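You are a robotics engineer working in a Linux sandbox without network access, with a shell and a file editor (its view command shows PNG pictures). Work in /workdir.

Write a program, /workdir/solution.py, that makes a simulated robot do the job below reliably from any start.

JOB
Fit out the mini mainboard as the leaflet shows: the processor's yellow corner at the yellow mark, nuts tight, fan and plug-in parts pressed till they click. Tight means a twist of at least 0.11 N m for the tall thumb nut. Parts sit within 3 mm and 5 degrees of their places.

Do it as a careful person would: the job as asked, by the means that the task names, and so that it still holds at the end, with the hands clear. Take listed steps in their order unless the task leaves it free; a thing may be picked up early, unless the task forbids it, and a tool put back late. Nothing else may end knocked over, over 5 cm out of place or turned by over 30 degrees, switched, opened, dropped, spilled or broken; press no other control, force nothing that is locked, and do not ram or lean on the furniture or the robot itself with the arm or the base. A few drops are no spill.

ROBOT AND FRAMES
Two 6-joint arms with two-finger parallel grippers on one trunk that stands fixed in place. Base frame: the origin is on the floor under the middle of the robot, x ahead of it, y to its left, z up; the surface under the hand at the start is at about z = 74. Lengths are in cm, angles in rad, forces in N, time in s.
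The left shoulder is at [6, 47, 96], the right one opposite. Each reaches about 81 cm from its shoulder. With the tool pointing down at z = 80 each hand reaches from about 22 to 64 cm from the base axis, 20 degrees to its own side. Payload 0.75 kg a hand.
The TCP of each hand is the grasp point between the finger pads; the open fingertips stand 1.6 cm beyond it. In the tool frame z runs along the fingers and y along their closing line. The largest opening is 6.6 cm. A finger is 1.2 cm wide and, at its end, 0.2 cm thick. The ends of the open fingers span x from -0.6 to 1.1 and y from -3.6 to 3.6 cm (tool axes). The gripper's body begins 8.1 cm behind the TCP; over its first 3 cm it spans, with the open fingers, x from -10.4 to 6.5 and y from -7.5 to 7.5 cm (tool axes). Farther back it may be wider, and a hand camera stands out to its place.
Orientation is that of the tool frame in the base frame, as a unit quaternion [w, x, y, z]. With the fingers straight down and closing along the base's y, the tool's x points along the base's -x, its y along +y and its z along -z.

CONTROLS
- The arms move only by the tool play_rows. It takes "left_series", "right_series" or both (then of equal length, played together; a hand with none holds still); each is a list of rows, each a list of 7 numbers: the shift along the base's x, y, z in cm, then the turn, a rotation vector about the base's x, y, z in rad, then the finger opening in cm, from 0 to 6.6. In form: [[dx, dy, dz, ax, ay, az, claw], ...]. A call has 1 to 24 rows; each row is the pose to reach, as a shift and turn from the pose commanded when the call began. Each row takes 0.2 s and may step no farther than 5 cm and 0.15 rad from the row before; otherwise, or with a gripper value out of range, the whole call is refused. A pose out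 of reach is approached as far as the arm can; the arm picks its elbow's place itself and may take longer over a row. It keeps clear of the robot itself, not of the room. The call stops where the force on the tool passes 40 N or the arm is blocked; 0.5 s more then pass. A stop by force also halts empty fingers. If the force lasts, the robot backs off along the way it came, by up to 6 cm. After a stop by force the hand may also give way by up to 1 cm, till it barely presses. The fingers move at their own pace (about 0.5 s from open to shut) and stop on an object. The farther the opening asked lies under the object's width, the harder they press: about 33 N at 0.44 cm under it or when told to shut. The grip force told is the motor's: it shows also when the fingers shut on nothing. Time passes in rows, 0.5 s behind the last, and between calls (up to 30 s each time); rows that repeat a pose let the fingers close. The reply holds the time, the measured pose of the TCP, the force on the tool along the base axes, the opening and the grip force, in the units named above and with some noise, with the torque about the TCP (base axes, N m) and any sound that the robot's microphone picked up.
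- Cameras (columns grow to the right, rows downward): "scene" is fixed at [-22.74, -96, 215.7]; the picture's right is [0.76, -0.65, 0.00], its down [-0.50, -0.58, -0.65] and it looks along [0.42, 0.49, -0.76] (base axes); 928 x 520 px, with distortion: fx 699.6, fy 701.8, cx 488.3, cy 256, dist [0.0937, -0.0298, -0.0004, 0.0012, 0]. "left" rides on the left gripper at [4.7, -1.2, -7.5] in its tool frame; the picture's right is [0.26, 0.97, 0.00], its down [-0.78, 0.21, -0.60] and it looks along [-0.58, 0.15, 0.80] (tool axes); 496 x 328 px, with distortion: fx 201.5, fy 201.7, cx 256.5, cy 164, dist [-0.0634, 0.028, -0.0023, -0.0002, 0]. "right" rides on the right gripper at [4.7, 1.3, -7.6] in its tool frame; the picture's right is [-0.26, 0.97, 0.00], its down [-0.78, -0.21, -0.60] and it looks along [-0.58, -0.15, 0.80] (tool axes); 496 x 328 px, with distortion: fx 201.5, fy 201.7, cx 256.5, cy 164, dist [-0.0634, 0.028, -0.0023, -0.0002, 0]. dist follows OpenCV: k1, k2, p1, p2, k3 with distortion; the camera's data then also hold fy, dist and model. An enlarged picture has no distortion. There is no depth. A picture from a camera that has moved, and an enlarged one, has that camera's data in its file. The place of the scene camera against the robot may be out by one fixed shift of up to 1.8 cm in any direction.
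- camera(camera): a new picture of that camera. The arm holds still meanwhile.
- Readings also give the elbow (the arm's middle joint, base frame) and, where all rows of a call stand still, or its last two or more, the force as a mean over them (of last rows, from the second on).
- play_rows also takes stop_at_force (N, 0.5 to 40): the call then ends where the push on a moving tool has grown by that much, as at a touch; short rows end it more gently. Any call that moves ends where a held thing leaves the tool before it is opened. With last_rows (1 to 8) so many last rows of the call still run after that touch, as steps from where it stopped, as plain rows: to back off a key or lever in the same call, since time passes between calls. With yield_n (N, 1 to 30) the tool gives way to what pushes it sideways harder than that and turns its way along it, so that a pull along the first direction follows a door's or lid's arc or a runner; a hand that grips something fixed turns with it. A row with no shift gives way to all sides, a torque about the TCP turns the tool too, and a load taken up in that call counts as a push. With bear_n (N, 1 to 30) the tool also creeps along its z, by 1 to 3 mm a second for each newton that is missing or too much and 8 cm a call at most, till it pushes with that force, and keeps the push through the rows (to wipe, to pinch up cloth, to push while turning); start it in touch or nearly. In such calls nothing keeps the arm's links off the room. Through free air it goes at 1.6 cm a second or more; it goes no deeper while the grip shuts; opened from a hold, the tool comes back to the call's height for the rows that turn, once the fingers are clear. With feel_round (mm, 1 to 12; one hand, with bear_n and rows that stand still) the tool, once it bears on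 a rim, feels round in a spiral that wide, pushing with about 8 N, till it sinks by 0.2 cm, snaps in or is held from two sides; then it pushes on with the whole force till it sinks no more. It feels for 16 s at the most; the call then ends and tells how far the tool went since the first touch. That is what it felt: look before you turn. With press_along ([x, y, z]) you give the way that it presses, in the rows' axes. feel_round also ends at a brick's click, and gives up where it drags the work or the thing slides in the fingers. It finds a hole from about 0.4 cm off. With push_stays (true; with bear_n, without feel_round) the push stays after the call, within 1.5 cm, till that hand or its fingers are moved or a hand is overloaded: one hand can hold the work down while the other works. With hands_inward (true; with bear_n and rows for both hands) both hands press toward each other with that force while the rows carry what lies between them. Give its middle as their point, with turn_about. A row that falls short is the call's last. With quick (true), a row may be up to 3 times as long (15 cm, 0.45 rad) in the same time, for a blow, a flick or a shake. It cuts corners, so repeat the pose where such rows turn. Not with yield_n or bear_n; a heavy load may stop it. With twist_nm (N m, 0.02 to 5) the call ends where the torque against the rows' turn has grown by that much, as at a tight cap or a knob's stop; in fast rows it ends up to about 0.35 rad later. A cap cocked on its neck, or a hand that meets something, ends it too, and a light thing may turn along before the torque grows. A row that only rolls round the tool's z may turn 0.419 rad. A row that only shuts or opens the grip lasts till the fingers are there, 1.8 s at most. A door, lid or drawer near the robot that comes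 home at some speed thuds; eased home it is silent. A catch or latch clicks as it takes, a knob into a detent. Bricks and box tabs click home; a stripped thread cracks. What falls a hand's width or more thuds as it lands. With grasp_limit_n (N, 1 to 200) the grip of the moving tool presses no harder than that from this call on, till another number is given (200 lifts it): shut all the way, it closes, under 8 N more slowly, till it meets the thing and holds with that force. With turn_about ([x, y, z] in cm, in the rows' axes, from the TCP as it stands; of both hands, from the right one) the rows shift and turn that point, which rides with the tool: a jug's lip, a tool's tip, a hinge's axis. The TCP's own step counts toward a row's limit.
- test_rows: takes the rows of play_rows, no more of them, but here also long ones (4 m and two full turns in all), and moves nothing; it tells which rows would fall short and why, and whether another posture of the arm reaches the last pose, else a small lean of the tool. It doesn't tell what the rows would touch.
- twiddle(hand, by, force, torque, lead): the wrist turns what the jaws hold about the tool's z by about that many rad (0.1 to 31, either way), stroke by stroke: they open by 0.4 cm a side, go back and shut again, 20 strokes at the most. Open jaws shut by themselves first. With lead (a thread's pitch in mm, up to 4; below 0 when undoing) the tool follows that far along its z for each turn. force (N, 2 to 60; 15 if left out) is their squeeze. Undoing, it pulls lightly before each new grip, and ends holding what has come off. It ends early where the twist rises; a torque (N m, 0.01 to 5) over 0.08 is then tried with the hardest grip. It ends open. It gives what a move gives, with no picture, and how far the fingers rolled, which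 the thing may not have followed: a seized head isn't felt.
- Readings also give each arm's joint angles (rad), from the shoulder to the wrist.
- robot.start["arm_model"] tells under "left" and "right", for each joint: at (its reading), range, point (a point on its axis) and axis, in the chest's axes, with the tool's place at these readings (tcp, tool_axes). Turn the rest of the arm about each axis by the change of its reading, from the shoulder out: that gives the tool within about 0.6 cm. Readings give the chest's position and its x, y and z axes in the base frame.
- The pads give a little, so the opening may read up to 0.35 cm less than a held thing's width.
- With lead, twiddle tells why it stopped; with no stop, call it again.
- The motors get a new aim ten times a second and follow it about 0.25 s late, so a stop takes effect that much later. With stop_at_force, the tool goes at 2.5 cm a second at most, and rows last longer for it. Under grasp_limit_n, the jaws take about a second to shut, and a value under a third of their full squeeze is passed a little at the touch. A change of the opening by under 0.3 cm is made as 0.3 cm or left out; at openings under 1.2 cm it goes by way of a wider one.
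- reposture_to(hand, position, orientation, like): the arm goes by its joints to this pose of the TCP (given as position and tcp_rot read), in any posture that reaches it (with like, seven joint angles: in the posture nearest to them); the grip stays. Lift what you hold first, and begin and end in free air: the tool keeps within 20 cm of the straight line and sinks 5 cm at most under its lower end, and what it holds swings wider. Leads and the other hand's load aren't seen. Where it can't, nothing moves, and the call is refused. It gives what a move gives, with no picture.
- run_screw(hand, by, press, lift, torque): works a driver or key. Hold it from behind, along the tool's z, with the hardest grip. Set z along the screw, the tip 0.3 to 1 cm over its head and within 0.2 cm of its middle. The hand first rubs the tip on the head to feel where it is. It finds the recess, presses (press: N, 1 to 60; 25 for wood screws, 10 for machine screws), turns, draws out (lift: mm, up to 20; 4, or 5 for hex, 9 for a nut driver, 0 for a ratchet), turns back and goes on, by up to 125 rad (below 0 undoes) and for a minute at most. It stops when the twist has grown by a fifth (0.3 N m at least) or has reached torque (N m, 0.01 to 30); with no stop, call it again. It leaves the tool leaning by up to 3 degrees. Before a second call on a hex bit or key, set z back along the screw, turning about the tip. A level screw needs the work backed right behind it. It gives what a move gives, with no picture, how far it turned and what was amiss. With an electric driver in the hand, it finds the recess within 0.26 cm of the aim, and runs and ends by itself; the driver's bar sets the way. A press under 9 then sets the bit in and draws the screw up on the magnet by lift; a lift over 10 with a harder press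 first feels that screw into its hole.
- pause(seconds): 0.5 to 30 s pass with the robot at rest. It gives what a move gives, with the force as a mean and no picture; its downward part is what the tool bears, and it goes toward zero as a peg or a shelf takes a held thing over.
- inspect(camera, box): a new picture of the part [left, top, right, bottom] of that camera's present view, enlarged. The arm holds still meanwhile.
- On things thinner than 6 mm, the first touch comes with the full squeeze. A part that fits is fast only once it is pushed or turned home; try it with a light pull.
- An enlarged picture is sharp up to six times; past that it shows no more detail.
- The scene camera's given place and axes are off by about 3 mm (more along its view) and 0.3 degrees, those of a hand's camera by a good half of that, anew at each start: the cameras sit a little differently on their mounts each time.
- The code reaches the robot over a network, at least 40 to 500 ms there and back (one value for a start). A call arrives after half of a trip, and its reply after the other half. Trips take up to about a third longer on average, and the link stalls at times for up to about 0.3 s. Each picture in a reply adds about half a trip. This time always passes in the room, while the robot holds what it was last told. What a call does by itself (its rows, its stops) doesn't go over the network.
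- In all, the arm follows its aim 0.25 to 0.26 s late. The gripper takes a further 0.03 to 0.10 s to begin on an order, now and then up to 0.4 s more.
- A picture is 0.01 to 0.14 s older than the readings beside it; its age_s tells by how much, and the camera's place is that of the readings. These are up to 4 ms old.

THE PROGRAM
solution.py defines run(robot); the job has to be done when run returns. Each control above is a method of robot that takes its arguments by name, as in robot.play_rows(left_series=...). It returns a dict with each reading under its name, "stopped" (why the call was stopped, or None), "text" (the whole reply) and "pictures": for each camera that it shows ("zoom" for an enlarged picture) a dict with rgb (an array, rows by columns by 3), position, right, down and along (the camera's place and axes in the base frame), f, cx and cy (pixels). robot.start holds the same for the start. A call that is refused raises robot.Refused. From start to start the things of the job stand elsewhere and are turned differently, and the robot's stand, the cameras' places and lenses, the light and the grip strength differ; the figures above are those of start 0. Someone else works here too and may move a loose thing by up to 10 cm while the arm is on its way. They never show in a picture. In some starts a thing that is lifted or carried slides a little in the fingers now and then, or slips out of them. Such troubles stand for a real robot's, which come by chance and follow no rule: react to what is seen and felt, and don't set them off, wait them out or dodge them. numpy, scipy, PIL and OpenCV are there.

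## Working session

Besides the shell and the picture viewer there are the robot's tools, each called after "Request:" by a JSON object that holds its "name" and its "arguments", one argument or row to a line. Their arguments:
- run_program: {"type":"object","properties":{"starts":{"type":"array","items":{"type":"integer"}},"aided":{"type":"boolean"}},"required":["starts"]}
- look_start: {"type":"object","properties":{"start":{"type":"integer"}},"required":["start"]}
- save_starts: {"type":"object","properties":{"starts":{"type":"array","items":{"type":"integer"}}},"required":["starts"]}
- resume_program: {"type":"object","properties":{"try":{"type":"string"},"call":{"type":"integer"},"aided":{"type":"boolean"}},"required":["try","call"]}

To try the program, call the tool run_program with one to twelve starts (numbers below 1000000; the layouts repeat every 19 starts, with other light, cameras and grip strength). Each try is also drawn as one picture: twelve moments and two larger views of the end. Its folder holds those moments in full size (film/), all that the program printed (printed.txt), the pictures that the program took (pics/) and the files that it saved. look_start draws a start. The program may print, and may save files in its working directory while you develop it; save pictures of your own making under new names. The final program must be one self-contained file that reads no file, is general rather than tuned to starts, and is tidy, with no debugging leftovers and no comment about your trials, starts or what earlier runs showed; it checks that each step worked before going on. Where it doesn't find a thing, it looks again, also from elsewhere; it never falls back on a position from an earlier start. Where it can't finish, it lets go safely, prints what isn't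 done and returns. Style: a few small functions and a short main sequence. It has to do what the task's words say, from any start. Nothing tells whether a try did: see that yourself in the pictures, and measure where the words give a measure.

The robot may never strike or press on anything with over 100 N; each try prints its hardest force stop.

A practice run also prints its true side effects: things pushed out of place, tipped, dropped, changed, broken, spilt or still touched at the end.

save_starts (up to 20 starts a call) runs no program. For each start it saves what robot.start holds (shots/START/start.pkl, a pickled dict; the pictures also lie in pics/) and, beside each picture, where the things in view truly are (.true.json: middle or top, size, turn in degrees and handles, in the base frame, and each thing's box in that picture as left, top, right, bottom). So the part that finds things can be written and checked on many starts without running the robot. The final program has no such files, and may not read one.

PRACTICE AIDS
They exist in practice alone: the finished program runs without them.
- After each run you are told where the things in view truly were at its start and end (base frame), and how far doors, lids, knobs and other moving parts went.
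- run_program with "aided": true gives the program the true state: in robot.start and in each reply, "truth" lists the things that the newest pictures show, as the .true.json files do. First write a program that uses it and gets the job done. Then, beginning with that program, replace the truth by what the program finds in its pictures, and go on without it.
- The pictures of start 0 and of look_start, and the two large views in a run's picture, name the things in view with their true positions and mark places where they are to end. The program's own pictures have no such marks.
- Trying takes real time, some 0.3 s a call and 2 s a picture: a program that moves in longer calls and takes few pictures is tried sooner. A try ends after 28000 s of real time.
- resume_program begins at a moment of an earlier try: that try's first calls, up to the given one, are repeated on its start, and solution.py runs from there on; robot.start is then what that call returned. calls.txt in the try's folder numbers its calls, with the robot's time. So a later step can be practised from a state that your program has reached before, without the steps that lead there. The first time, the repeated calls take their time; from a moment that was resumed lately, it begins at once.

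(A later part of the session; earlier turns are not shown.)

```bash
cd /workdir && cat src/1_geometry* src/3_shapes* src/4_hand*
```

```text
"""Fits out the mini mainboard: finds the parts with the hand cameras, seats them in the leaflet's order and checks each."""
from collections import namedtuple

import cv2
import numpy as np
from scipy.optimize import least_squares
from scipy.spatial import ConvexHull
from scipy.spatial.transform import Rotation

X, Y, Z = np.eye(3)
CHANCE = np.random.default_rng(0)


class Setback(Exception):
    """A step went wrong, and may be tried again after a new look."""


def unit(v):
    return v / (np.linalg.norm(v, axis=-1, keepdims=True) + 1e-12)


def pose(at=(0, 0, 0), turn=(0, 0, 0)):
    T = np.eye(4)
    T[:3, 3] = at
    T[:3, :3] = turn if np.ndim(turn) == 2 else Rotation.from_rotvec(turn).as_matrix()
    return T


def inv(T):
    return pose(-T[:3, 3] @ T[:3, :3], T[:3, :3].T)


def apply(T, points):
    return points @ T[:3, :3].T + T[:3, 3]


def offset(A, B):
    """Shift and turn that lead from pose A to pose B, in A's axes."""
    D = inv(A) @ B
    return np.r_[D[:3, 3], Rotation.from_matrix(D[:3, :3]).as_rotvec()]


def nudged(T, d):
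    return T @ pose(d[:3], d[3:6])


def shifted(T, by):
    return pose(by) @ T


def angle(A, B):
    """The angle between orientations, one or many."""
    return np.arccos(np.clip(((A[..., :3, :3] * B[..., :3, :3]).sum((-1, -2)) - 1) / 2, -1, 1))


def levelled(T, height):
    return pose([*T[:2, 3], height], Z * np.arctan2(T[1, 0], T[0, 0]))


def spin(axis, by):
    K, by = np.cross(np.eye(3), axis), np.asarray(by)[..., None, None]
    return np.eye(3) + np.sin(by) * K + (1 - np.cos(by)) * (K @ K)


def turns(count, fold=1):
    return np.array([pose(turn=Z * 2 * np.pi / fold * k / count) for k in range(count)])


def spread_about(T, pivot, shift, turn):
    """The doubt about pose T, if it may be shifted along and turned about the axes of `pivot`."""
    A = inv(T) @ pivot
    R = A[:3, :3]
    return np.block([[R * shift, np.cross(A[:3, 3], R.T).T * turn], [R * 0, R * turn]])


def corners(solids, T=np.eye(4)):
    return apply(T, np.vstack([solid.corners for solid in solids]))


def middle(solids, T=np.eye(4)):
    points = corners(solids)
    return apply(T, (points.min(0) + points.max(0)) / 2)


def around(point, reach):
    return point + reach * np.array([X, Y, -X, -Y])


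def grid(*axes):
    return np.stack(np.meshgrid(*axes, indexing='ij'), -1)


class Solid:
    """A convex body. Its colour is relative to the bench; None marks one that only hides things."""

    def __init__(self, corners, colour=None, sides=None):
        self.corners = np.array(corners, float)
        self.colour, self.sides = colour, sides
        hull = ConvexHull(self.corners)
        self.planes = np.unique(hull.equations.round(6), axis=0)
        edges = [(*np.delete(tri, k), i, j) for i, tri in enumerate(hull.simplices)
                 for k, j in enumerate(hull.neighbors[i])
                 if j > i and hull.equations[i, :3] @ hull.equations[j, :3] < 0.9999]
        a, b, i, j = np.array(edges).T
        self.ends = np.sort([a, b], axis=0).T
        self.faces = np.stack([hull.equations[i, :3], hull.equations[j, :3]], 1)
        self.middle = self.corners.mean(0)
        self.radius = np.linalg.norm(self.corners - self.middle, axis=1).max()


def prism(outline, z0, z1, *colours):
    return Solid([(x, y, z) for z in (z0, z1) for x, y in outline], *colours)


def box(x, y, half_x, half_y, z0, z1, *colours, cut=0):
    corner = [(half_x, half_y - cut), (half_x - cut, half_y)][:2 if cut else 1]
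    return prism([(x + i * a, y + j * b) for a, b in corner for i in (-1, 1) for j in (-1, 1)], z0, z1, *colours)


def drum(x, y, radius, z0, z1, *colours, n=20):
    a = np.arange(n) * 2 * np.pi / n
    r = radius * 2 / (1 + np.cos(np.pi / n))
    return prism(np.c_[x + r * np.cos(a), y + r * np.sin(a)], z0, z1, *colours)


def rim(x, y, half_x, half_y, wall, z0, z1, *colours):
    return [box(x + s * (half_x + wall / 2), y, wall / 2, half_y + wall, z0, z1, *colours) for s in (-1, 1)] + \
           [box(x, y + s * (half_y + wall / 2), half_x + wall, wall / 2, z0, z1, *colours) for s in (-1, 1)]


TABLE = 74.0
GREEN, WHITE, DARK, BLACK = (.41, .6, .47), (1.42, 1.39, 1.37), (.44, .45, .46), (.2, .2, .2)
YELLOW, METAL, DULL = (1.5, 1.35, .6), (1.15, 1.13, 1.1), (.62, .62, .62)
WOOD, DARK_WOOD = ((1.2, .93, .63), (.62, .47, .33)), ((.92, .72, .5), (.6, .43, .27))
CORNERS = [(-1, -1), (-1, 1), (1, 1), (1, -1)]
SOCKET = np.array([-2.2, 1.2])
STUDS = [SOCKET + 3.75 * np.array(corner) for corner in CORNERS]
SLOTS, PEGS = (5., 7.3), (-7.2, -2.4, 2.4, 7.2)


def mark(x, y, leg, z):
    return prism([(x, y), (x + leg, y), (x, y + leg)], z, z + .005, YELLOW)


def board_shape():
    z, mirror, plastic = 1.36, (.22, .37, .29), (.33, .33, .34)
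    shape = [box(0, 0, 9.29, 9.29, 0, .57, DARK, (.28, .28, .28), cut=.3), box(0, 0, 8.48, 8.48, 1.15, z, GREEN, cut=.1),
             mark(-5.3, -1.15, .92, z), box(5.9, -7.75, 1.5, .45, z, 2.43, WHITE, DULL),
             box(*SOCKET, 1.92, 1.92, z, 1.5, WHITE), box(*SOCKET, 1.745, 1.745, z, 1.505, (1.05, .88, .42)),
             *rim(*SOCKET, 1.92, 1.92, .2, z, 1.69, WHITE, (.75, .75, .75)),
             box(2.6, -6.2, 1.54, 1.54, z, 1.745, WHITE, DULL), box(-7.2, 1.2, 1.04, 1.64, z, 1.74, plastic, BLACK),
             box(-3.6, -6.2, 4.23, 1.33, z, 1.75, plastic, BLACK)]
    for x in SLOTS:
        shape += [box(x, .8, .34, 6.7, z, 2.01, (.3, .3, .3), (.13, .13, .13))]
        shape += [box(x, .8 + end, .335, .245, z, 2.24, WHITE, DULL) for end in (-6.945, 6.945)]
    for x, half, top in (-6.6, .79, 2.72), (-4.5, .74, 2.82), (-2.4, .79, 2.02), (-.21, .73, 2.82), (1.99, .58, 2.32):
        shape += [box(x, 7.65, half, .84, z, top, METAL, mirror)]
    shape += [drum(-4.39 + .8 * k, 5.79, .27, z, 2.16, METAL, mirror, n=10) for k in range(6)]
    shape += [drum(8 * i, 8 * j, .24, z, 1.54, METAL, n=10) for i, j in CORNERS]
    return shape + [drum(*stud, .2, z, 3.88, METAL, DULL, n=10) for stud in STUDS]


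def cooler_shape():
    shape = [box(0, 0, 2.7, 2.58, .46, .8, DULL, DULL), box(0, 0, 1.5, 1.5, 0, .46)]
    shape += [box(x, 0, .07, 2.58, .8, 2.79, METAL, (.55, .55, .55)) for x in np.linspace(-2.63, 2.63, 14)]
    for i, j in CORNERS:
        x, y = (i + j) / 2, (i - j) / 2
        shape += [box(2.65 * x, 2.65 * y, .09 + 1.3 * abs(y), .09 + 1.3 * abs(x), 2.4, 3.02, METAL, DULL),
                  drum(3.75 * i, 3.75 * j, .69, .46, .62, METAL, DULL),
                  drum(3.75 * i, 3.75 * j, .25, .62, .625, (.4, .4, .4), n=12),
                  prism([(i * (a + s), j * (a - s)) for a in (2, 3.45) for s in (-.34, .34)], .46, .619, METAL, DULL)]
    return shape


def finger_shape(width, grow=0, colour=(.18, .18, .18)):
    """Both fingers in the tool frame; `grow` thickens them."""
    rings = [[(i * (half + grow), y + width / 2, z + grow) for i in (-1, 1) for y in (inner - grow, outer + grow)]
             for z, half, inner, outer in FINGER_LEVELS]
    return [Solid(apply(FINGERS, np.vstack(part) * (1, side, 1)), shade, shade)
            for part, shade in ((rings[:2], colour), (rings[1:], None)) for side in (-1, 1)]


def hidden(solids, grow):
    """The same solids, a little larger, to stand for a thing whose pose isn't sure."""
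    return [Solid(s.corners + grow * np.sign(s.corners - s.middle)) for s in solids]


FINGERS, TIP = pose((.27, 0, .2), Y * .063), 1.44
FINGER_LEVELS = np.array([(TIP, .5, 0, .18), (-3.7, 1.9, .48, 2.45), (-4.5, 2.7, .72, 2.64), (-5.25, 2.75, .72, 2.64),
                          (-7.4, 1.8, .95, 2.6)])  # height, half width, inner face, outer face
GRIPPER = [box(5.25, 0, 1.3, 3, -9.2, -6.8), box(0, 0, 2.6, 7.5, -10.5, -8.1), box(-4, 0, 6.5, 5, -14, -10.5),
           box(0, 0, 3.5, 4, -24, -10.5)]
BENCH = ([box(0, 0, 300, 300, -2, -.5, (1, 1, 1))], pose(Z * TABLE))
TABLE_DEPTH, TABLE_HALF = 49.2, 49.2
BOARD = board_shape()
SHAPES = {
    'processor': [box(0, 0, 1.88, 1.88, 0, .135, (.38, .63, .46)),
                  box(0, 0, 1.58, 1.58, .135, .58, (1.3, 1.28, 1.25), (.45, .6, .5), cut=.11), mark(-1.425, -1.425, 1.275, .58)],
    'heat sink': [box(0, 0, 1.3, 1.3, 0, .5, (.7, .5, .15), (.5, .38, .14))]
    + [box(x, 0, .06, 1.3, .5, 1.69, (1.15, .9, .33), (.5, .35, .1)) for x in np.linspace(-1.24, 1.24, 9)],
    'drive': [box(0, 0, 3.99, 1.09, 0, .35, (.18, .28, .23)), box(0, 0, 3.76, 1.1, .35, .7, (.1, .2, .48), (.2, .3, .55))]
    + [box(0, y, 3.76, .06, .7, 1.2, (.38, .55, .96), (.15, .27, .55)) for y in np.linspace(-1.04, 1.04, 7)],
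    'radio': [box(0, 0, .8, 1.4, 0, .6, (.66, .5, .9), (.38, .29, .52)),
              box(0, 0, .7, 1.1, .6, 1.25, (.66, .5, .9), (.38, .29, .52)), box(0, 0, .5, .81, 1.25, 1.255, (1.28,) * 3)],
    'spacer': [drum(0, 0, .615, 0, 1.2, (1.42, .87, .48), (.8, .45, .25)),
               drum(0, 0, .24, -.005, 1.205, (.48, .2, .08), (.48, .2, .08), n=12)],
    'cooler': cooler_shape(),
    'nut': [drum(0, 0, .54, 0, 2.1, (.27, .27, .29), BLACK), drum(0, 0, .985, 2.1, 3.3, (.33, .34, .38), BLACK)],
    'fan': [box(0, 0, 2.5, 2.5, 0, 1.2, (.38, .38, .39), (.25, .25, .26), cut=.25), drum(0, 0, 2.3, 1.2, 1.205),
            drum(0, 0, .85, 1.2, 1.21, (1.25, 1.25, 1.25))]
    + [drum(2.065 * i, 2.065 * j, .155, 1.2, 1.205, (.09, .09, .09), n=10) for i, j in CORNERS],
    'memory': [Solid([(i * x, j * y, z) for x, y, z in ((.34, 6.35, .68), (.34, 6.35, 3.1), (.2, 6.15, 3.3)) for i, j in CORNERS],
                     (1., .3, .35), (.52, .14, .15)), box(0, 0, .07, 6.65, 0, .68, (1., .8, .4))],
    'board': BOARD,
    'leaflet': [Solid([(x, y, z) for y in (-20.9, 20.9) for x, z in ((0, 0), (15.2, 26.4), (18.6, 0))], WHITE, WHITE)],
    'memory rack': [box(0, 0, 3.24, 5.7, 0, .55, *DARK_WOOD)]
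    + [box(2.1 * i, 4.45 * j, .6, .9, .55, 1.2, *DARK_WOOD) for i, j in CORNERS],
    'peg rack': [box(0, 0, 1.42, 8.83, 0, .74, *WOOD)] + [drum(0, y, .18, .74, 1.85, *WOOD, n=8) for y in PEGS],
    'stand': [box(0, 0, 2.5, 2.5, 0, .5, *WOOD), box(0, 0, 1.6, 1.6, .5, 1.39)],
}
SHOULDERS = {'left': np.array([6, 47, 96.]), 'right': np.array([6, -47, 96.])}
UPPER_ARM, FOREARM, WRIST = np.array([5.955, 0, 30]), 30, 19.98
STIFFNESS = np.array([200, 200, 235, 45, 105, 25])  # N m / rad
OPEN = 6.6


def forward(side, q):
    """Tool poses for one or many sets of six joint angles."""
    R = spin(Z, q[..., 0]) @ spin(Y, q[..., 1])
    elbow = SHOULDERS[side] + R @ UPPER_ARM
    R = R @ spin(Y, q[..., 2] - np.pi / 2)
    T = np.zeros(q.shape[:-1] + (4, 4)) + np.eye(4)
    T[..., :3, :3] = R @ spin(X, q[..., 3]) @ spin(Y, q[..., 4]) @ spin(X, q[..., 5]) @ spin(Y, np.pi / 2)
    T[..., :3, 3] = elbow + FOREARM * R[..., 0] + WRIST * T[..., :3, 2]
    return T


def inverse(side, T):
    """Joint angles for one or many tool poses."""
    x, y, z = (T[..., :3, 3] - WRIST * T[..., :3, 2] - SHOULDERS[side]).T
    out, upper, crook = np.hypot(x, y), np.linalg.norm(UPPER_ARM), np.arctan2(UPPER_ARM[0], UPPER_ARM[2])
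    bend = np.arccos(np.clip((out ** 2 + z ** 2 - upper ** 2 - FOREARM ** 2) / (2 * upper * FOREARM), -1, 1))
    swing = np.arctan2(y, x)
    lift = np.arctan2(out, z) - np.arctan2(FOREARM * np.sin(bend), upper + FOREARM * np.cos(bend)) - crook
    M = spin(Y, np.pi / 2 - lift - bend - crook) @ spin(Z, -swing) @ T[..., :3, :3] @ spin(Y, -np.pi / 2)
    return np.stack([swing, lift, bend + crook, np.arctan2(M[..., 1, 0], -M[..., 2, 0]),
                     np.arccos(np.clip(M[..., 0, 0], -1, 1)), np.arctan2(M[..., 0, 1], M[..., 0, 2])], -1)


def lag(q, way):
    """How far the soft joints rest behind their command, after moving in the given directions."""
    load, lean = np.sin(q[1] + .196), np.cos(q[1] + q[2] + q[4] - np.pi / 2)
    return (way * (5, 6.3 + 10.4 * load, 8, 3, 1.7, 5) - np.array([0, 7.1 + 19.6 * load, 10, 0, 6 * lean, 0])) / 1000


def upright(at, yaw=0., lean=0.):
    """A tool pose that points down and leans towards the direction `yaw`."""
    return pose(at, spin(Z, yaw) @ spin(Y, np.pi - lean))


def camera_pose(picture):
    axes = np.array([picture['right'], picture['down'], picture['along']]).T
    return pose(picture['position'], Rotation.from_matrix(axes).as_matrix())


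class Hand:
    """One arm with its gripper and camera. Poses are true ones; `offsets` leads from the motors' readings to them."""

    def __init__(self, robot, side):
        self.robot, self.side, self.sign = robot, side, np.sign(SHOULDERS[side][1])
        self.offsets, self.trim, self.white = np.zeros(6), np.zeros(6), np.full(3, 150.)
        self.opening, self.held, self.heard = OPEN, None, False
        self.note(robot.start)
        self.lens = robot.start['pictures'][side]
        self.given_mount = self.mount = inv(self.read) @ camera_pose(self.lens)
        self.aim, self.wanted = self.read, self.q
        self.home = upright([27, 38 * self.sign, 102], 0, .2)

    def note(self, reply):
        w, x, y, z = reply[self.side + '_tcp_rot']
        self.read = pose(reply[self.side + '_position'], Rotation.from_quat([x, y, z, w]).as_matrix())
        self.q, self.width, self.reply = inverse(self.side, self.read), reply[self.side + '_width'], reply
        self.heard |= any('heard' in line and ('snap' in line or 'click' in line) for line in reply['text'].split('\n'))

    def true(self, q):
        return forward(self.side, q + self.offsets)

    def joints(self, T):
        return inverse(self.side, T) - self.offsets

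    def bearing(self, point):
        return np.arctan2(*(point - SHOULDERS[self.side])[1::-1])

    @property
    def pose(self):
        return self.true(self.q)

    def send(self, aims):
        """Commands the poses one after the other, with rows between them where they lie too far apart."""
        steps = []
        for old, new in zip([self.aim, *aims], aims):
            d = offset(old, new)
            n = int(max(np.linalg.norm(d[:3]) / 4.7, np.linalg.norm(d[3:]) / .145)) + 1
            steps += [nudged(old, d * k / n) for k in range(1, n + 1)]
        for first in range(0, len(steps), 24):
            rows = [[*(T[:3, 3] - self.aim[:3, 3]), *Rotation.from_matrix(T[:3, :3] @ self.aim[:3, :3].T).as_rotvec(),
                     self.opening] for T in steps[first:first + 24]]
            self.note(self.robot.play_rows(**{self.side + '_series': np.round(rows, 5).tolist()}))
            self.aim = steps[first:first + 24][-1]
            if self.reply['stopped']:
                self.aim, self.wanted = self.read, self.q
                raise Setback(f"the {self.side} arm was stopped: {self.reply['stopped']}")

    def play(self, path):
        """Follows joint angles, one set a row, and makes up for the joints' lag."""
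        behind, self.wanted = [self.q, self.q, *path], path[-1]
        self.send([forward(self.side, q + self.trim + lag(q, np.clip((q - old) / .003, -1, 1)))
                   for q, old in zip(path, behind)])

    def go(self, T, step=2.):
        """Moves the tool along a straight line."""
        start = self.true(self.wanted)
        d = offset(start, T)
        n = int(max(np.linalg.norm(d[:3]) / step, np.linalg.norm(d[3:]) / .09)) + 1
        self.play([self.joints(nudged(start, d * k / n)) for k in range(1, n + 1)])

    def settle(self, T, tolerance):
        """Comes down on a pose, again if need be, till the sticking joints rest there. Gives the remaining miss."""
        for again in range(5):
            if again:
                self.trim = np.clip(self.trim + .5 * (self.wanted - self.q), -.025, .025)
                self.go(shifted(T, .8 * Z))
            self.go(T, .5)
            miss = self.pose[:3, 3] - T[:3, 3]
            if np.abs(miss).max() < tolerance:
                break
        return miss

    def push(self, force):
        """Commands the joints just so far past their rest that the tool presses with this force."""
        levers = (self.true(self.q + np.eye(6) * 1e-5) - self.pose)[:, :3, 3] * 1e3
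        aim = forward(self.side, self.q + lag(self.q, 0) + levers @ force / STIFFNESS)
        self.send([nudged(self.aim, offset(self.aim, aim) / 2), aim, aim])
        self.wanted = self.q

    def swing(self, T):
        """Lets the robot move the arm by its joints; afterwards the commanded pose is known exactly."""
        q = self.joints(T)
        aim = forward(self.side, q + lag(q, np.sign(q - self.q)))
        x, y, z, w = Rotation.from_matrix(aim[:3, :3]).as_quat()
        like = np.insert(q * ((-1, 1, 1, -1, 1, -1) if self.side == 'left' else 1), 2, 0)
        self.note(self.robot.reposture_to(hand=self.side, position=aim[:3, 3].tolist(), orientation=[w, x, y, z],
                                          like=like.tolist()))
        self.aim, self.wanted = aim, q

    def grip(self, opening):
        if opening != self.opening:
            self.opening = float(np.clip(opening, 0, OPEN))
            self.send([self.aim] * 3)

    def look(self, points):
        """A view from the hand's camera, enlarged to frame the given points."""
        size = np.array(self.lens['rgb'].shape[1::-1])
        p = apply(inv(self.pose @ self.mount), points)
        p = np.clip(p[:, :2] / np.maximum(p[:, 2:], .1), -1.3, 1.3)
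        square = (p ** 2).sum(1, keepdims=True)
        p = p * (1 + self.lens['dist'][0] * square + self.lens['dist'][1] * square ** 2)
        p = p * self.lens['f'] + (self.lens['cx'], self.lens['cy'])
        span = np.clip((np.ptp(p, axis=0) / size).max() * 1.1, 1 / 6, 1)
        return self.snap(np.clip((p.min(0) + p.max(0)) / 2 / size - span / 2, 0, 1 - span), span)

    def snap(self, corner=(0, 0), span=1.):
        """A view of a part of the camera's field, given in fractions of it."""
        size = np.array(self.lens['rgb'].shape[1::-1])
        frame = [int(v) for v in (*size * corner, *size * np.add(corner, span))]
        picture = self.robot.inspect(camera=self.side, box=frame)['pictures']['zoom']
        self.q = inverse(self.side, camera_pose(picture) @ inv(self.given_mount))
        view = View(picture, self.pose @ self.mount, self.white)
        view.covers = [(finger_shape(self.width, .08, None), self.pose)]
        return view
```

```bash
cd /workdir && cat src/2_vision* src/5_find* 
```

```text
class View:
    """An undistorted picture with the pose of its camera."""

    def __init__(self, picture, T, white=(150, 150, 150)):
        self.rgb = picture['rgb'].astype(np.float32) / np.float32(white)
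        self.f, self.centre = picture['f'], np.array([picture['cx'], picture['cy']]) - 0.5
        self.size = np.array(self.rgb.shape[1::-1])
        self.T, self.place, self.covers = T, tuple(np.rint(T[:3, 3])), []

    def project(self, points):
        p = apply(inv(self.T), points)
        return p[..., :2] / np.maximum(p[..., 2:], 0.01) * self.f + self.centre

    def rays(self, pixels):
        return unit(np.c_[(pixels - self.centre) / self.f, np.ones(len(pixels))]) @ self.T[:3, :3].T

    def inside(self, pixels, margin=0):
        return ((pixels >= margin) & (pixels <= self.size - 1 - margin)).all(-1)

    def shows(self, points):
        return self.inside(self.project(points), 2)

    def sharpness(self, points):
        """Pixels per cm at each point, and none where it is out of view or behind a finger."""
        pixels, distance = self.project(points), np.linalg.norm(points - self.T[:3, 3], axis=1)
        shown = self.inside(pixels, 8)
        return self.f / distance * (shown & (trace(self, pixels, self.covers)[0] > distance) if shown.any() else shown)

    def colours(self, pixels):
        return cv2.remap(self.rgb, pixels.astype(np.float32), None, cv2.INTER_LINEAR, borderMode=cv2.BORDER_REPLICATE)


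def trace(view, pixels, scene):
    """Distance, expected colour (nan if unknown) and surface normal along the pixels' rays."""
    rays = view.rays(pixels)
    far = np.full(len(rays), np.inf)
    colour, normal = np.full((len(rays), 3), np.nan), np.zeros((len(rays), 3))
    for solids, T in scene:
        eye, ways = apply(inv(T), view.T[:3, 3]), rays @ T[:3, :3]
        for solid in solids:
            to = solid.middle - eye
            near = np.flatnonzero((ways @ to) ** 2 > to @ to - solid.radius ** 2)
            if not len(near):
                continue
            slope = ways[near] @ solid.planes[:, :3].T
            t = -(solid.planes[:, :3] @ eye + solid.planes[:, 3]) / (slope + 1e-12)
            entry = np.where(slope < 0, t, -np.inf)
            face, first = entry.argmax(1), entry.max(1)
            hit = (first > 0) & (first < np.where(slope < 0, np.inf, t).min(1)) & (first < far[near])
            near, faces = near[hit], solid.planes[face[hit], :3] @ T[:3, :3].T
            far[near], normal[near] = first[hit], faces
            colour[near] = shade(solid, faces)
    return far, colour, normal


def shade(solid, normals):
    if solid.colour is None:
        return np.nan
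    top = np.clip(normals[:, 2:], 0, 1)
    side = 0.7 * np.array(solid.colour) if solid.sides is None else np.array(solid.sides)
    return np.where(top > 0.95, solid.colour, top * solid.colour + (1 - top) * side)


def outline(view, solids, T, scene):
    """Points on the visible edges of a thing, their normals in the picture and the colours on both sides."""
    eye = apply(inv(T), view.T[:3, 3])
    rows = []
    for k, solid in enumerate(solids):
        a, b = solid.corners[solid.ends.T]
        facing = np.einsum('eij,ej->ei', solid.faces, eye - a) > 0
        sharp = (solid.faces[:, 0] * solid.faces[:, 1]).sum(1) < 0.6
        shown = np.flatnonzero((facing[:, 0] != facing[:, 1]) | facing.all(1) & sharp)
        step = 4 * np.linalg.norm(eye - solid.middle) / view.f
        count = np.ceil(np.linalg.norm(b - a, axis=1)[shown] / step).astype(int)
        edge = np.repeat(shown, count)
        part = np.concatenate([(np.arange(n) + 0.5) / n for n in count] + [[]])[:, None]
        rows.append(np.c_[a[edge] + part * (b - a)[edge], unit(b - a)[edge], edge * 0 + k, solid.ends[edge], part])
    rows = np.vstack(rows)
    rows = rows[view.inside(view.project(apply(T, rows[:, :3])), 4)]
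    points = apply(T, rows[:, :3])
    pixels = view.project(points)
    along = unit(view.project(apply(T, rows[:, :3] + 0.01 * rows[:, 3:6])) - pixels)
    across = along[:, ::-1] * (1, -1)
    probes = pixels + np.array([-0.1, 0.1, -1.5, 1.5])[:, None, None] * across
    far, colour, normal = trace(view, probes.reshape(-1, 2), [(solids, T), *scene, *view.covers])
    far, colour, normal = far.reshape(4, -1), colour.reshape(4, -1, 3), normal.reshape(4, -1, 3)
    depth = np.linalg.norm(points - view.T[:3, 3], axis=1)
    seen = np.abs(far[:2] - depth).min(0) < 0.03
    seen &= far[:2].min(0) > depth - 0.03
    clean = (np.abs(colour[:2] - colour[2:]).max((0, 2)) < 0.08)
    keep = seen & clean & (np.linalg.norm(colour[3] - colour[2], axis=1) > 0.1)
    return rows[keep], pixels[keep], across[keep], colour[2][keep], colour[3][keep]


def edge_scores(view, pixels, across, before, after, reach):
    """How well the picture matches each expected colour step, at shifts of -reach..reach pixels."""
    shifts = np.arange(-reach - 3, reach + 3.1, 0.5)
    lines = pixels[:, None] + shifts[:, None] * across[:, None]
    aside = across[:, None, ::-1] * (1, -1)
    line = sum(view.colours(lines + s * aside) for s in (-1.2, 0, 1.2)) / 3
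    step = (after - before)[:, None]
    size = np.linalg.norm(step, axis=2)
    slope = ((line[:, 8:-4] - line[:, 4:-8]) * step).sum(2) / size
    miss = mismatch(line[:, 1:-11], before[:, None]) + mismatch(line[:, 11:-1], after[:, None])
    strength = np.maximum(slope, 0) / (0.3 * size + 0.05)
    return strength / (1 + strength) * 2 / (1 + miss) * view.inside(lines[:, 6:-6], 2), slope


def mismatch(seen, expected):
    """Squared colour distance that forgives brightness more than hue."""
    d = np.log((seen + 0.15) / (expected + 0.15))
    light = d.mean(-1)
    return (light / 0.55) ** 2 + (((d - light[..., None]) / 0.35) ** 2).sum(-1)


def motion(view, T, points, across):
    """Pixels across each edge per unit of the thing's own shift and turn."""
    here = view.project(apply(T, points))
    return np.stack([((view.project(apply(nudged(T, d), points)) - here) * across).sum(1)
                     for d in np.eye(6) * 1e-4], 1) * 1e4


def peaks(score, slope, reach):
    """Sub-pixel places of the edges along each line, with their scores."""
    left, mid, right = slope[:, :-2], slope[:, 1:-1], slope[:, 2:]
    top = (mid > left) & (mid >= right)
    place = np.arange(-reach + 0.5, reach, 0.5) + 0.25 * (right - left) / np.where(top, 2 * mid - left - right, 1)
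    return np.where(top, place, 0), np.where(top, score[:, 1:-1], 0)


def reliance(view, T, rows, across):
    """Weights of edge points. Those on one side of one solid share their error, so they share one vote."""
    group = rows[:, 6].astype(int) * 4 + np.rint(np.arctan2(*across.T) * 4 / np.pi).astype(int) % 4
    distance = np.linalg.norm(apply(T, rows[:, :3]) - view.T[:3, 3], axis=1)
    return 2 / (np.bincount(group)[group] + 12) / (.4 ** 2 + (.012 * view.f / distance) ** 2)


def fit(solids, start, spread, views, scene=(), rounds=4):
    """Fits a thing's pose to its edges. `spread` (6 x n) spans the doubt about `start`, in its own axes.

    Gives the pose and the share of its edges that were found."""
    spread = np.diag(spread) if np.ndim(spread) == 1 else spread
    n = spread.shape[1]
    state, share = np.zeros(n), 0
    for turn in range(rounds):
        T = nudged(start, spread @ state)
        edges = [(view, *outline(view, solids or view.shape, T, scene)) for view in views]
        edges = [e for e in edges if len(e[1])]
        if sum(len(e[1]) for e in edges) < 12:
            return T, 0
        J = np.vstack([motion(view, T, rows[:, :3], across) for view, rows, _, across, *_ in edges]) @ spread
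        trust = np.concatenate([reliance(view, T, rows, across) for view, rows, _, across, *_ in edges])
        width = 0.35 ** turn
        reach = int(np.clip(3 * width * np.percentile(np.linalg.norm(J, axis=1), 80), 4, 60))
        score, slope = map(np.vstack, zip(*[edge_scores(e[0], *e[2:], reach) for e in edges]))
        move = search(score, J, trust, state, width, reach) if turn < rounds - 1 else np.zeros(n)
        place, worth = peaks(score, slope, reach)
        for tolerance in (3, 2, 1.5, 1.5, 1.2, 1.2):
            miss = place - (J @ move)[:, None]
            weight = worth / (1 + (miss / tolerance) ** 2) ** 2
            best = np.arange(len(J)), weight.argmax(1)
            weight, miss = weight[best] * trust, miss[best]
            move += np.linalg.solve(J.T @ (J * weight[:, None]) + np.eye(n), J.T @ (weight * miss) - state - move)
        state = state + move
        share = np.average((np.abs(miss) < 1.5) & (worth[best] > 0.25), weights=trust)
    return nudged(start, spread @ state), share


def search(score, J, trust, state, width, reach):
    """The move that lays most edge points on matching steps, by ever narrower random sampling."""
    chance = np.random.default_rng(0)
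    some = chance.choice(len(J), 300, p=trust / trust.sum())
    score, J = score[some], J[some]
    score = cv2.dilate(score.astype(np.float32), np.ones((1, 3)))
    moves = chance.normal(size=(1500, len(state))) * width
    moves[0] = 0
    for blur in (reach / 6, reach / 12, reach / 24, 0.3):
        soft = cv2.GaussianBlur(score, (0, 1), 2 * max(blur, 0.3), borderType=cv2.BORDER_CONSTANT)
        columns = np.clip(np.rint((moves @ J.T + reach) * 2).astype(int), 0, score.shape[1] - 1)
        worth = soft[np.arange(len(J)), columns].mean(1)
        worth *= 1 - 0.008 * ((state + moves) ** 2).sum(1)
        elite = moves[np.argsort(-worth)[:30]]
        sharpness = J.T @ J / len(J) / max(blur, 0.5) ** 2 + np.eye(len(state)) * 4 / width ** 2
        jumps = chance.normal(size=(900, len(state))) @ np.linalg.cholesky(np.linalg.inv(sharpness)).T
        moves = np.vstack([elite, np.repeat(elite, 30, 0) + jumps])
    return elite[0]
CELL = .4
UP, SIDE = np.zeros(3), Y * np.pi / 2
LIES = {  # turn, height, count and fold of the turns about the vertical; easy kinds and usual ways to lie come first
    'memory': [(UP, .6, 18, 2), (SIDE, 0, 36, 1)], 'peg rack': [(UP, 0, 24, 2)], 'memory rack': [(UP, 0, 16, 2)],
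    'drive': [(UP, 0, 16, 2)], 'radio': [(UP, 0, 12, 2)], 'fan': [(UP, 0, 6, 4)], 'cooler': [(UP, 0, 16, 2)],
    'stand': [(UP, 0, 6, 4)], 'processor': [(UP, 0, 24, 1)], 'heat sink': [(UP, 0, 12, 2)],
    'spacer': [(UP, 0, 1, 1), (SIDE, 0, 6, 2)], 'nut': [(SIDE, 0, 20, 1), (UP, 0, 1, 1), (2 * SIDE, 0, 1, 1)]}
HINTS = {('memory', 'memory rack'): [pose((x, 0, -.6)) for x in (-2.1, 2.1)],
         ('stand', 'processor'): pose(Z * 1.4) @ turns(4), ('peg rack', 'nut'): [pose((0, y, .74)) for y in PEGS]}


class Relief:
    """The heights of a scene on a fine grid: as they are, and widened by each of the margins."""
    ORIGIN, STEP, MARGINS = np.array([-10, -90]), .2, np.array([0, .2, .6, 1.2])

    def __init__(self, scene, floor=TABLE):
        self.heights = np.full((4, 550, 900), floor, np.float32)
        for solids, T in scene:
            for solid in solids:
                self.paint(solid, T)
        for k, cells in enumerate(np.rint(self.MARGINS / self.STEP).astype(int)):
            disc = cv2.getStructuringElement(cv2.MORPH_ELLIPSE, (2 * cells + 1,) * 2)
            self.heights[k] = cv2.dilate(self.heights[0], disc) + max(0, self.MARGINS[k] - .2)

    def cells(self, points):
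        cell = np.rint((points[..., :2] - self.ORIGIN) / self.STEP).astype(int)
        return np.moveaxis(np.clip(cell, 0, np.array(self.heights.shape[1:]) - 1), -1, 0)

    def paint(self, solid, T):
        rows, columns = (np.arange(c.min(), c.max() + 1) for c in self.cells(apply(T, solid.corners)))
        normals = solid.planes[:, :3] @ T[:3, :3].T
        beyond = (grid(rows, columns) * self.STEP + self.ORIGIN) @ normals[:, :2].T + solid.planes[:, 3] - normals @ T[:3, 3]
        up = normals[:, 2] > -1e-6
        z = (.05 - beyond) / np.where(up, np.maximum(normals[:, 2], 1e-6), normals[:, 2])
        top, patch = z[..., up].min(-1), (0, *np.ix_(rows, columns))
        self.heights[patch] = np.maximum(self.heights[patch], (top - .05) * (top > z[..., ~up].max(-1)))

    def at(self, points, margin=0):
        return self.heights[(margin, *self.cells(points))]

    def depth(self, poses, points, margins):
        """For each pose, how far the deepest of the points lies within things, or within its margin about them."""
        depths = [[]]
        for first in range(0, len(poses), 500):
            placed = points @ poses[first:first + 500, :3, :3].transpose(0, 2, 1) + poses[first:first + 500, None, :3, 3]
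            depths.append((self.at(placed, margins) - placed[..., 2]).max(1))
        return np.concatenate(depths)


class Backdrop:
    """Knows where a view differs from the things that have been found so far."""

    def __init__(self, view, scene):
        self.view, self.shape = view, tuple((view.size[::-1] + 2) // 3)
        self.pixels = grid(*map(np.arange, self.shape)).reshape(-1, 2)[:, ::-1] * 3.
        self.far, self.expected = np.full(len(self.pixels), np.inf), np.full((len(self.pixels), 3), np.nan)
        self.add([*scene, *view.covers])
        bare = (self.expected == 1).all(1)
        if bare.sum() > 500:
            view.rgb /= np.median(view.rgb[::3, ::3].reshape(-1, 3)[bare], 0)
        light = np.log(view.rgb.mean(2) + .15)
        ripple = cv2.GaussianBlur(light, (0, 0), .7) - cv2.GaussianBlur(light, (0, 0), 2)
        self.rough = cv2.GaussianBlur(ripple ** 2, (0, 0), 1.5)[::3, ::3].ravel() / .06 ** 2
        self.seen = cv2.GaussianBlur(view.rgb, (0, 0), .7)[::3, ::3].reshape(-1, 3)

    def add(self, scene):
        for solids, T in scene:
            if len(solids) < 3 or self.view.shows(corners(solids, T)).any():
                far, colour, _ = trace(self.view, self.pixels, [(solids, T)])
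                nearer = far < self.far
                self.far[nearer], self.expected[nearer] = far[nearer], colour[nearer]

    def seek(self, solids, glare=.4):
        """Rates each pixel by how much better the colours of a thing would explain it."""
        palette = {shade for s in solids if s.colour
                   for shade in (s.colour, s.sides or s.colour, tuple(np.minimum(np.add(s.colour, glare), 1.5)))}
        striking = self.rough + (np.maximum(self.seen.mean(1) - 1.2, 0) / .25) ** 2
        odd = np.minimum(mismatch(self.seen, self.expected) + striking * (self.expected == 1).all(1), 1)
        some = odd > .15
        miss = np.min([mismatch(self.seen[some], np.array(colour)) for colour in palette], 0)
        self.gain = np.where(np.isnan(odd), np.nan, -.3)
        self.gain[some] = odd[some] - np.minimum(1.5 * miss, 1.1) - .25


def vote(backdrops, points):
    """The mean rating of the points over all views that show them; sharp views count most."""
    total, count = np.zeros(points.shape[:-1]), np.full(points.shape[:-1], 8.)
    for b in backdrops:
        shown = b.view.shows(points)
        column, row = np.rint(b.view.project(points[shown]) / 3).astype(int).T
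        cell, distance = row * b.shape[1] + column, np.linalg.norm(points[shown] - b.view.T[:3, 3], axis=1)
        weight = (np.isfinite(b.gain[cell]) & (distance < b.far[cell] + 1)) * (b.view.f / distance) ** 3
        total[shown] += np.nan_to_num(b.gain[cell]) * weight
        count[shown] += weight
    return total / count


def resting(solids, turn=(0, 0, 0), height=0):
    """The pose of a thing that is turned like this and has its middle over the origin."""
    T = pose(turn=turn)
    return shifted(T, [*-middle(solids, T)[:2], height - corners(solids, T)[:, 2].min()])


def guesses(backdrops, solids, rests, seed):
    """Slides a thing's silhouette about the seed in each of the given poses. Gives the likeliest ones."""
    view = max((b.view for b in backdrops), key=lambda v: v.sharpness(seed[None])[0])
    size = np.ptp(corners(solids), axis=0).max()
    steps = np.linspace(-1, 1, 11) * (.8 + .2 * size)
    shifts = grid(steps, steps, [0]).reshape(-1, 1, 3)
    disc = CHANCE.uniform(-.75, .75, (1200, 2)) * size * view.f / np.linalg.norm(seed - view.T[:3, 3])
    found = []
    for rest in rests:
        T = shifted(rest, seed * (1, 1, 0) + Z * TABLE)
        pixels = view.project(middle(solids, T)) + disc
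        far, colour, _ = trace(view, pixels, [(solids, T)])
        hit = np.flatnonzero(np.isfinite(colour[:, 0]))
        if len(hit):
            points = view.T[:3, 3] + view.rays(pixels[hit[:70]]) * far[hit[:70], None]
            worth = vote(backdrops, points + shifts).mean(1) * len(hit)
            found.append((worth.max(), shifted(T, shifts[worth.argmax(), 0])))
    return [T for worth, T in sorted(found, key=lambda f: -f[0]) if worth > 0][:3]


def doubt_of(kind, T, shift, height):
    """How far a thing that rests at about this pose may be off it. Nuts lie at a slant."""
    solids, slant = SHAPES[kind], .2 if kind == 'nut' else .01
    return spread_about(T, pose(middle(solids, T)), (shift, shift, height + slant), (slant, slant, .1))


def refined(views, kind, T, scene):
    """Fits a thing in the views from the place that shows most of it, and if that fails, from the next best."""
    points, places, tries = corners(SHAPES[kind], T), {}, [(T, 0)]
    points = points[np.r_[points.argmin(0), points.argmax(0)]]
    for view in views:
        if view.shows(points).any():
            places.setdefault(view.place, []).append(view)
    for together in sorted(places.values(), key=lambda some: -np.max([v.sharpness(points) for v in some], 0).sum())[:2]:
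        if tries[-1][1] < .7:
            tries.append(fit(SHAPES[kind], T, doubt_of(kind, T, .4, .1), together, scene, 5))
    return max(tries, key=lambda t: t[1])


def find(backdrops, kind, area, scene, hints=()):
    """Looks for one more thing of a kind, first at the hinted poses. Gives its pose and how sure that is."""
    solids, views, relief = SHAPES[kind], [b.view for b in backdrops], Relief(scene)
    size = np.sort(np.ptp(corners(solids), axis=0))
    for b in backdrops:
        b.seek(solids)
    points = area + Z * middle(solids, resting(solids, *LIES[kind][0][:2]))[2]
    points[..., 2] += np.minimum(relief.at(area) - TABLE, 1.4) * (size[2] < 6)
    heat = cv2.GaussianBlur(np.maximum(vote(backdrops, points), 0), (0, 0), size[1] * .3 / CELL)
    tries = [(None, 0)] + [refined(views, kind, T, scene) for T in hints if vote(backdrops, middle(solids, T)[None]) > -.1]
    for _ in range(6):
        seed = points.reshape(-1, 3)[heat.argmax()]
        if heat.max() < .05 or max(share for _, share in tries) > .75:
            break
        heat[np.linalg.norm(points - seed, axis=-1) < .6 * size[2] + .5] = 0
        near = [b for b in backdrops if b.view.shows(around(seed, size[2] * .3)).any()]
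        support = np.median(relief.at(around(seed, 1), 1)) - TABLE
        for number, (turn, height, count, fold) in enumerate(LIES[kind]):
            for floor in {height, max(height, support * (.3 < support < 7))}:
                for T in guesses(near, solids, turns(count, fold) @ resting(solids, turn, floor), seed):
                    T, share = refined(views, kind, T, scene)
                    buried = relief.at(middle(solids, T), 1) > middle(solids, T)[2] + .3
                    tries.append((T, share - .25 * (number > 0) - .3 * buried))
    return max(tries, key=lambda t: t[1])


def find_table(views):
    """The pose of the middle of the bench's front edge: the one that has grey within its edges and none outside."""
    origin, step = np.array([10, -80]), .25
    area = grid(np.arange(origin[0], 90, step), np.arange(origin[1], 80, step), [TABLE])[:, :, 0]
    total, count = 0, 1e-6
    for view in views:
        pixels = view.project(area)
        shown = view.inside(pixels, 2) & (pixels[..., 1] < .4 * view.size[1])
        total, count = total + shown * np.exp(-2 * mismatch(view.colours(pixels), np.ones(3))), count + shown
    grey = np.where(count > .5, total / count, .5)
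    edge = np.array([(0, y, 1, 0) for y in np.linspace(-47, 47, 30)]
                    + [(x, side * TABLE_HALF, 0, -side) for x in np.linspace(2, 20, 10) for side in (-1, 1)])
    places, tries = grid(np.arange(15, 45, step), np.arange(-22, 22, step)).reshape(-1, 1, 2), []
    for yaw in np.linspace(-.05, .05, 11):
        worth = 0
        for inward in (-2, -.5, .5, 2):
            probes = places + (edge[:, :2] + inward * edge[:, 2:]) @ spin(Z, yaw)[:2, :2].T
            worth += np.sign(inward) * grey[tuple(np.rint((probes - origin) / step).astype(int).T)].mean(0)
        tries.append((pose((*places[worth.argmax(), 0], TABLE), Z * yaw), worth.max()))
    return max(tries, key=lambda t: t[1])[0]
```

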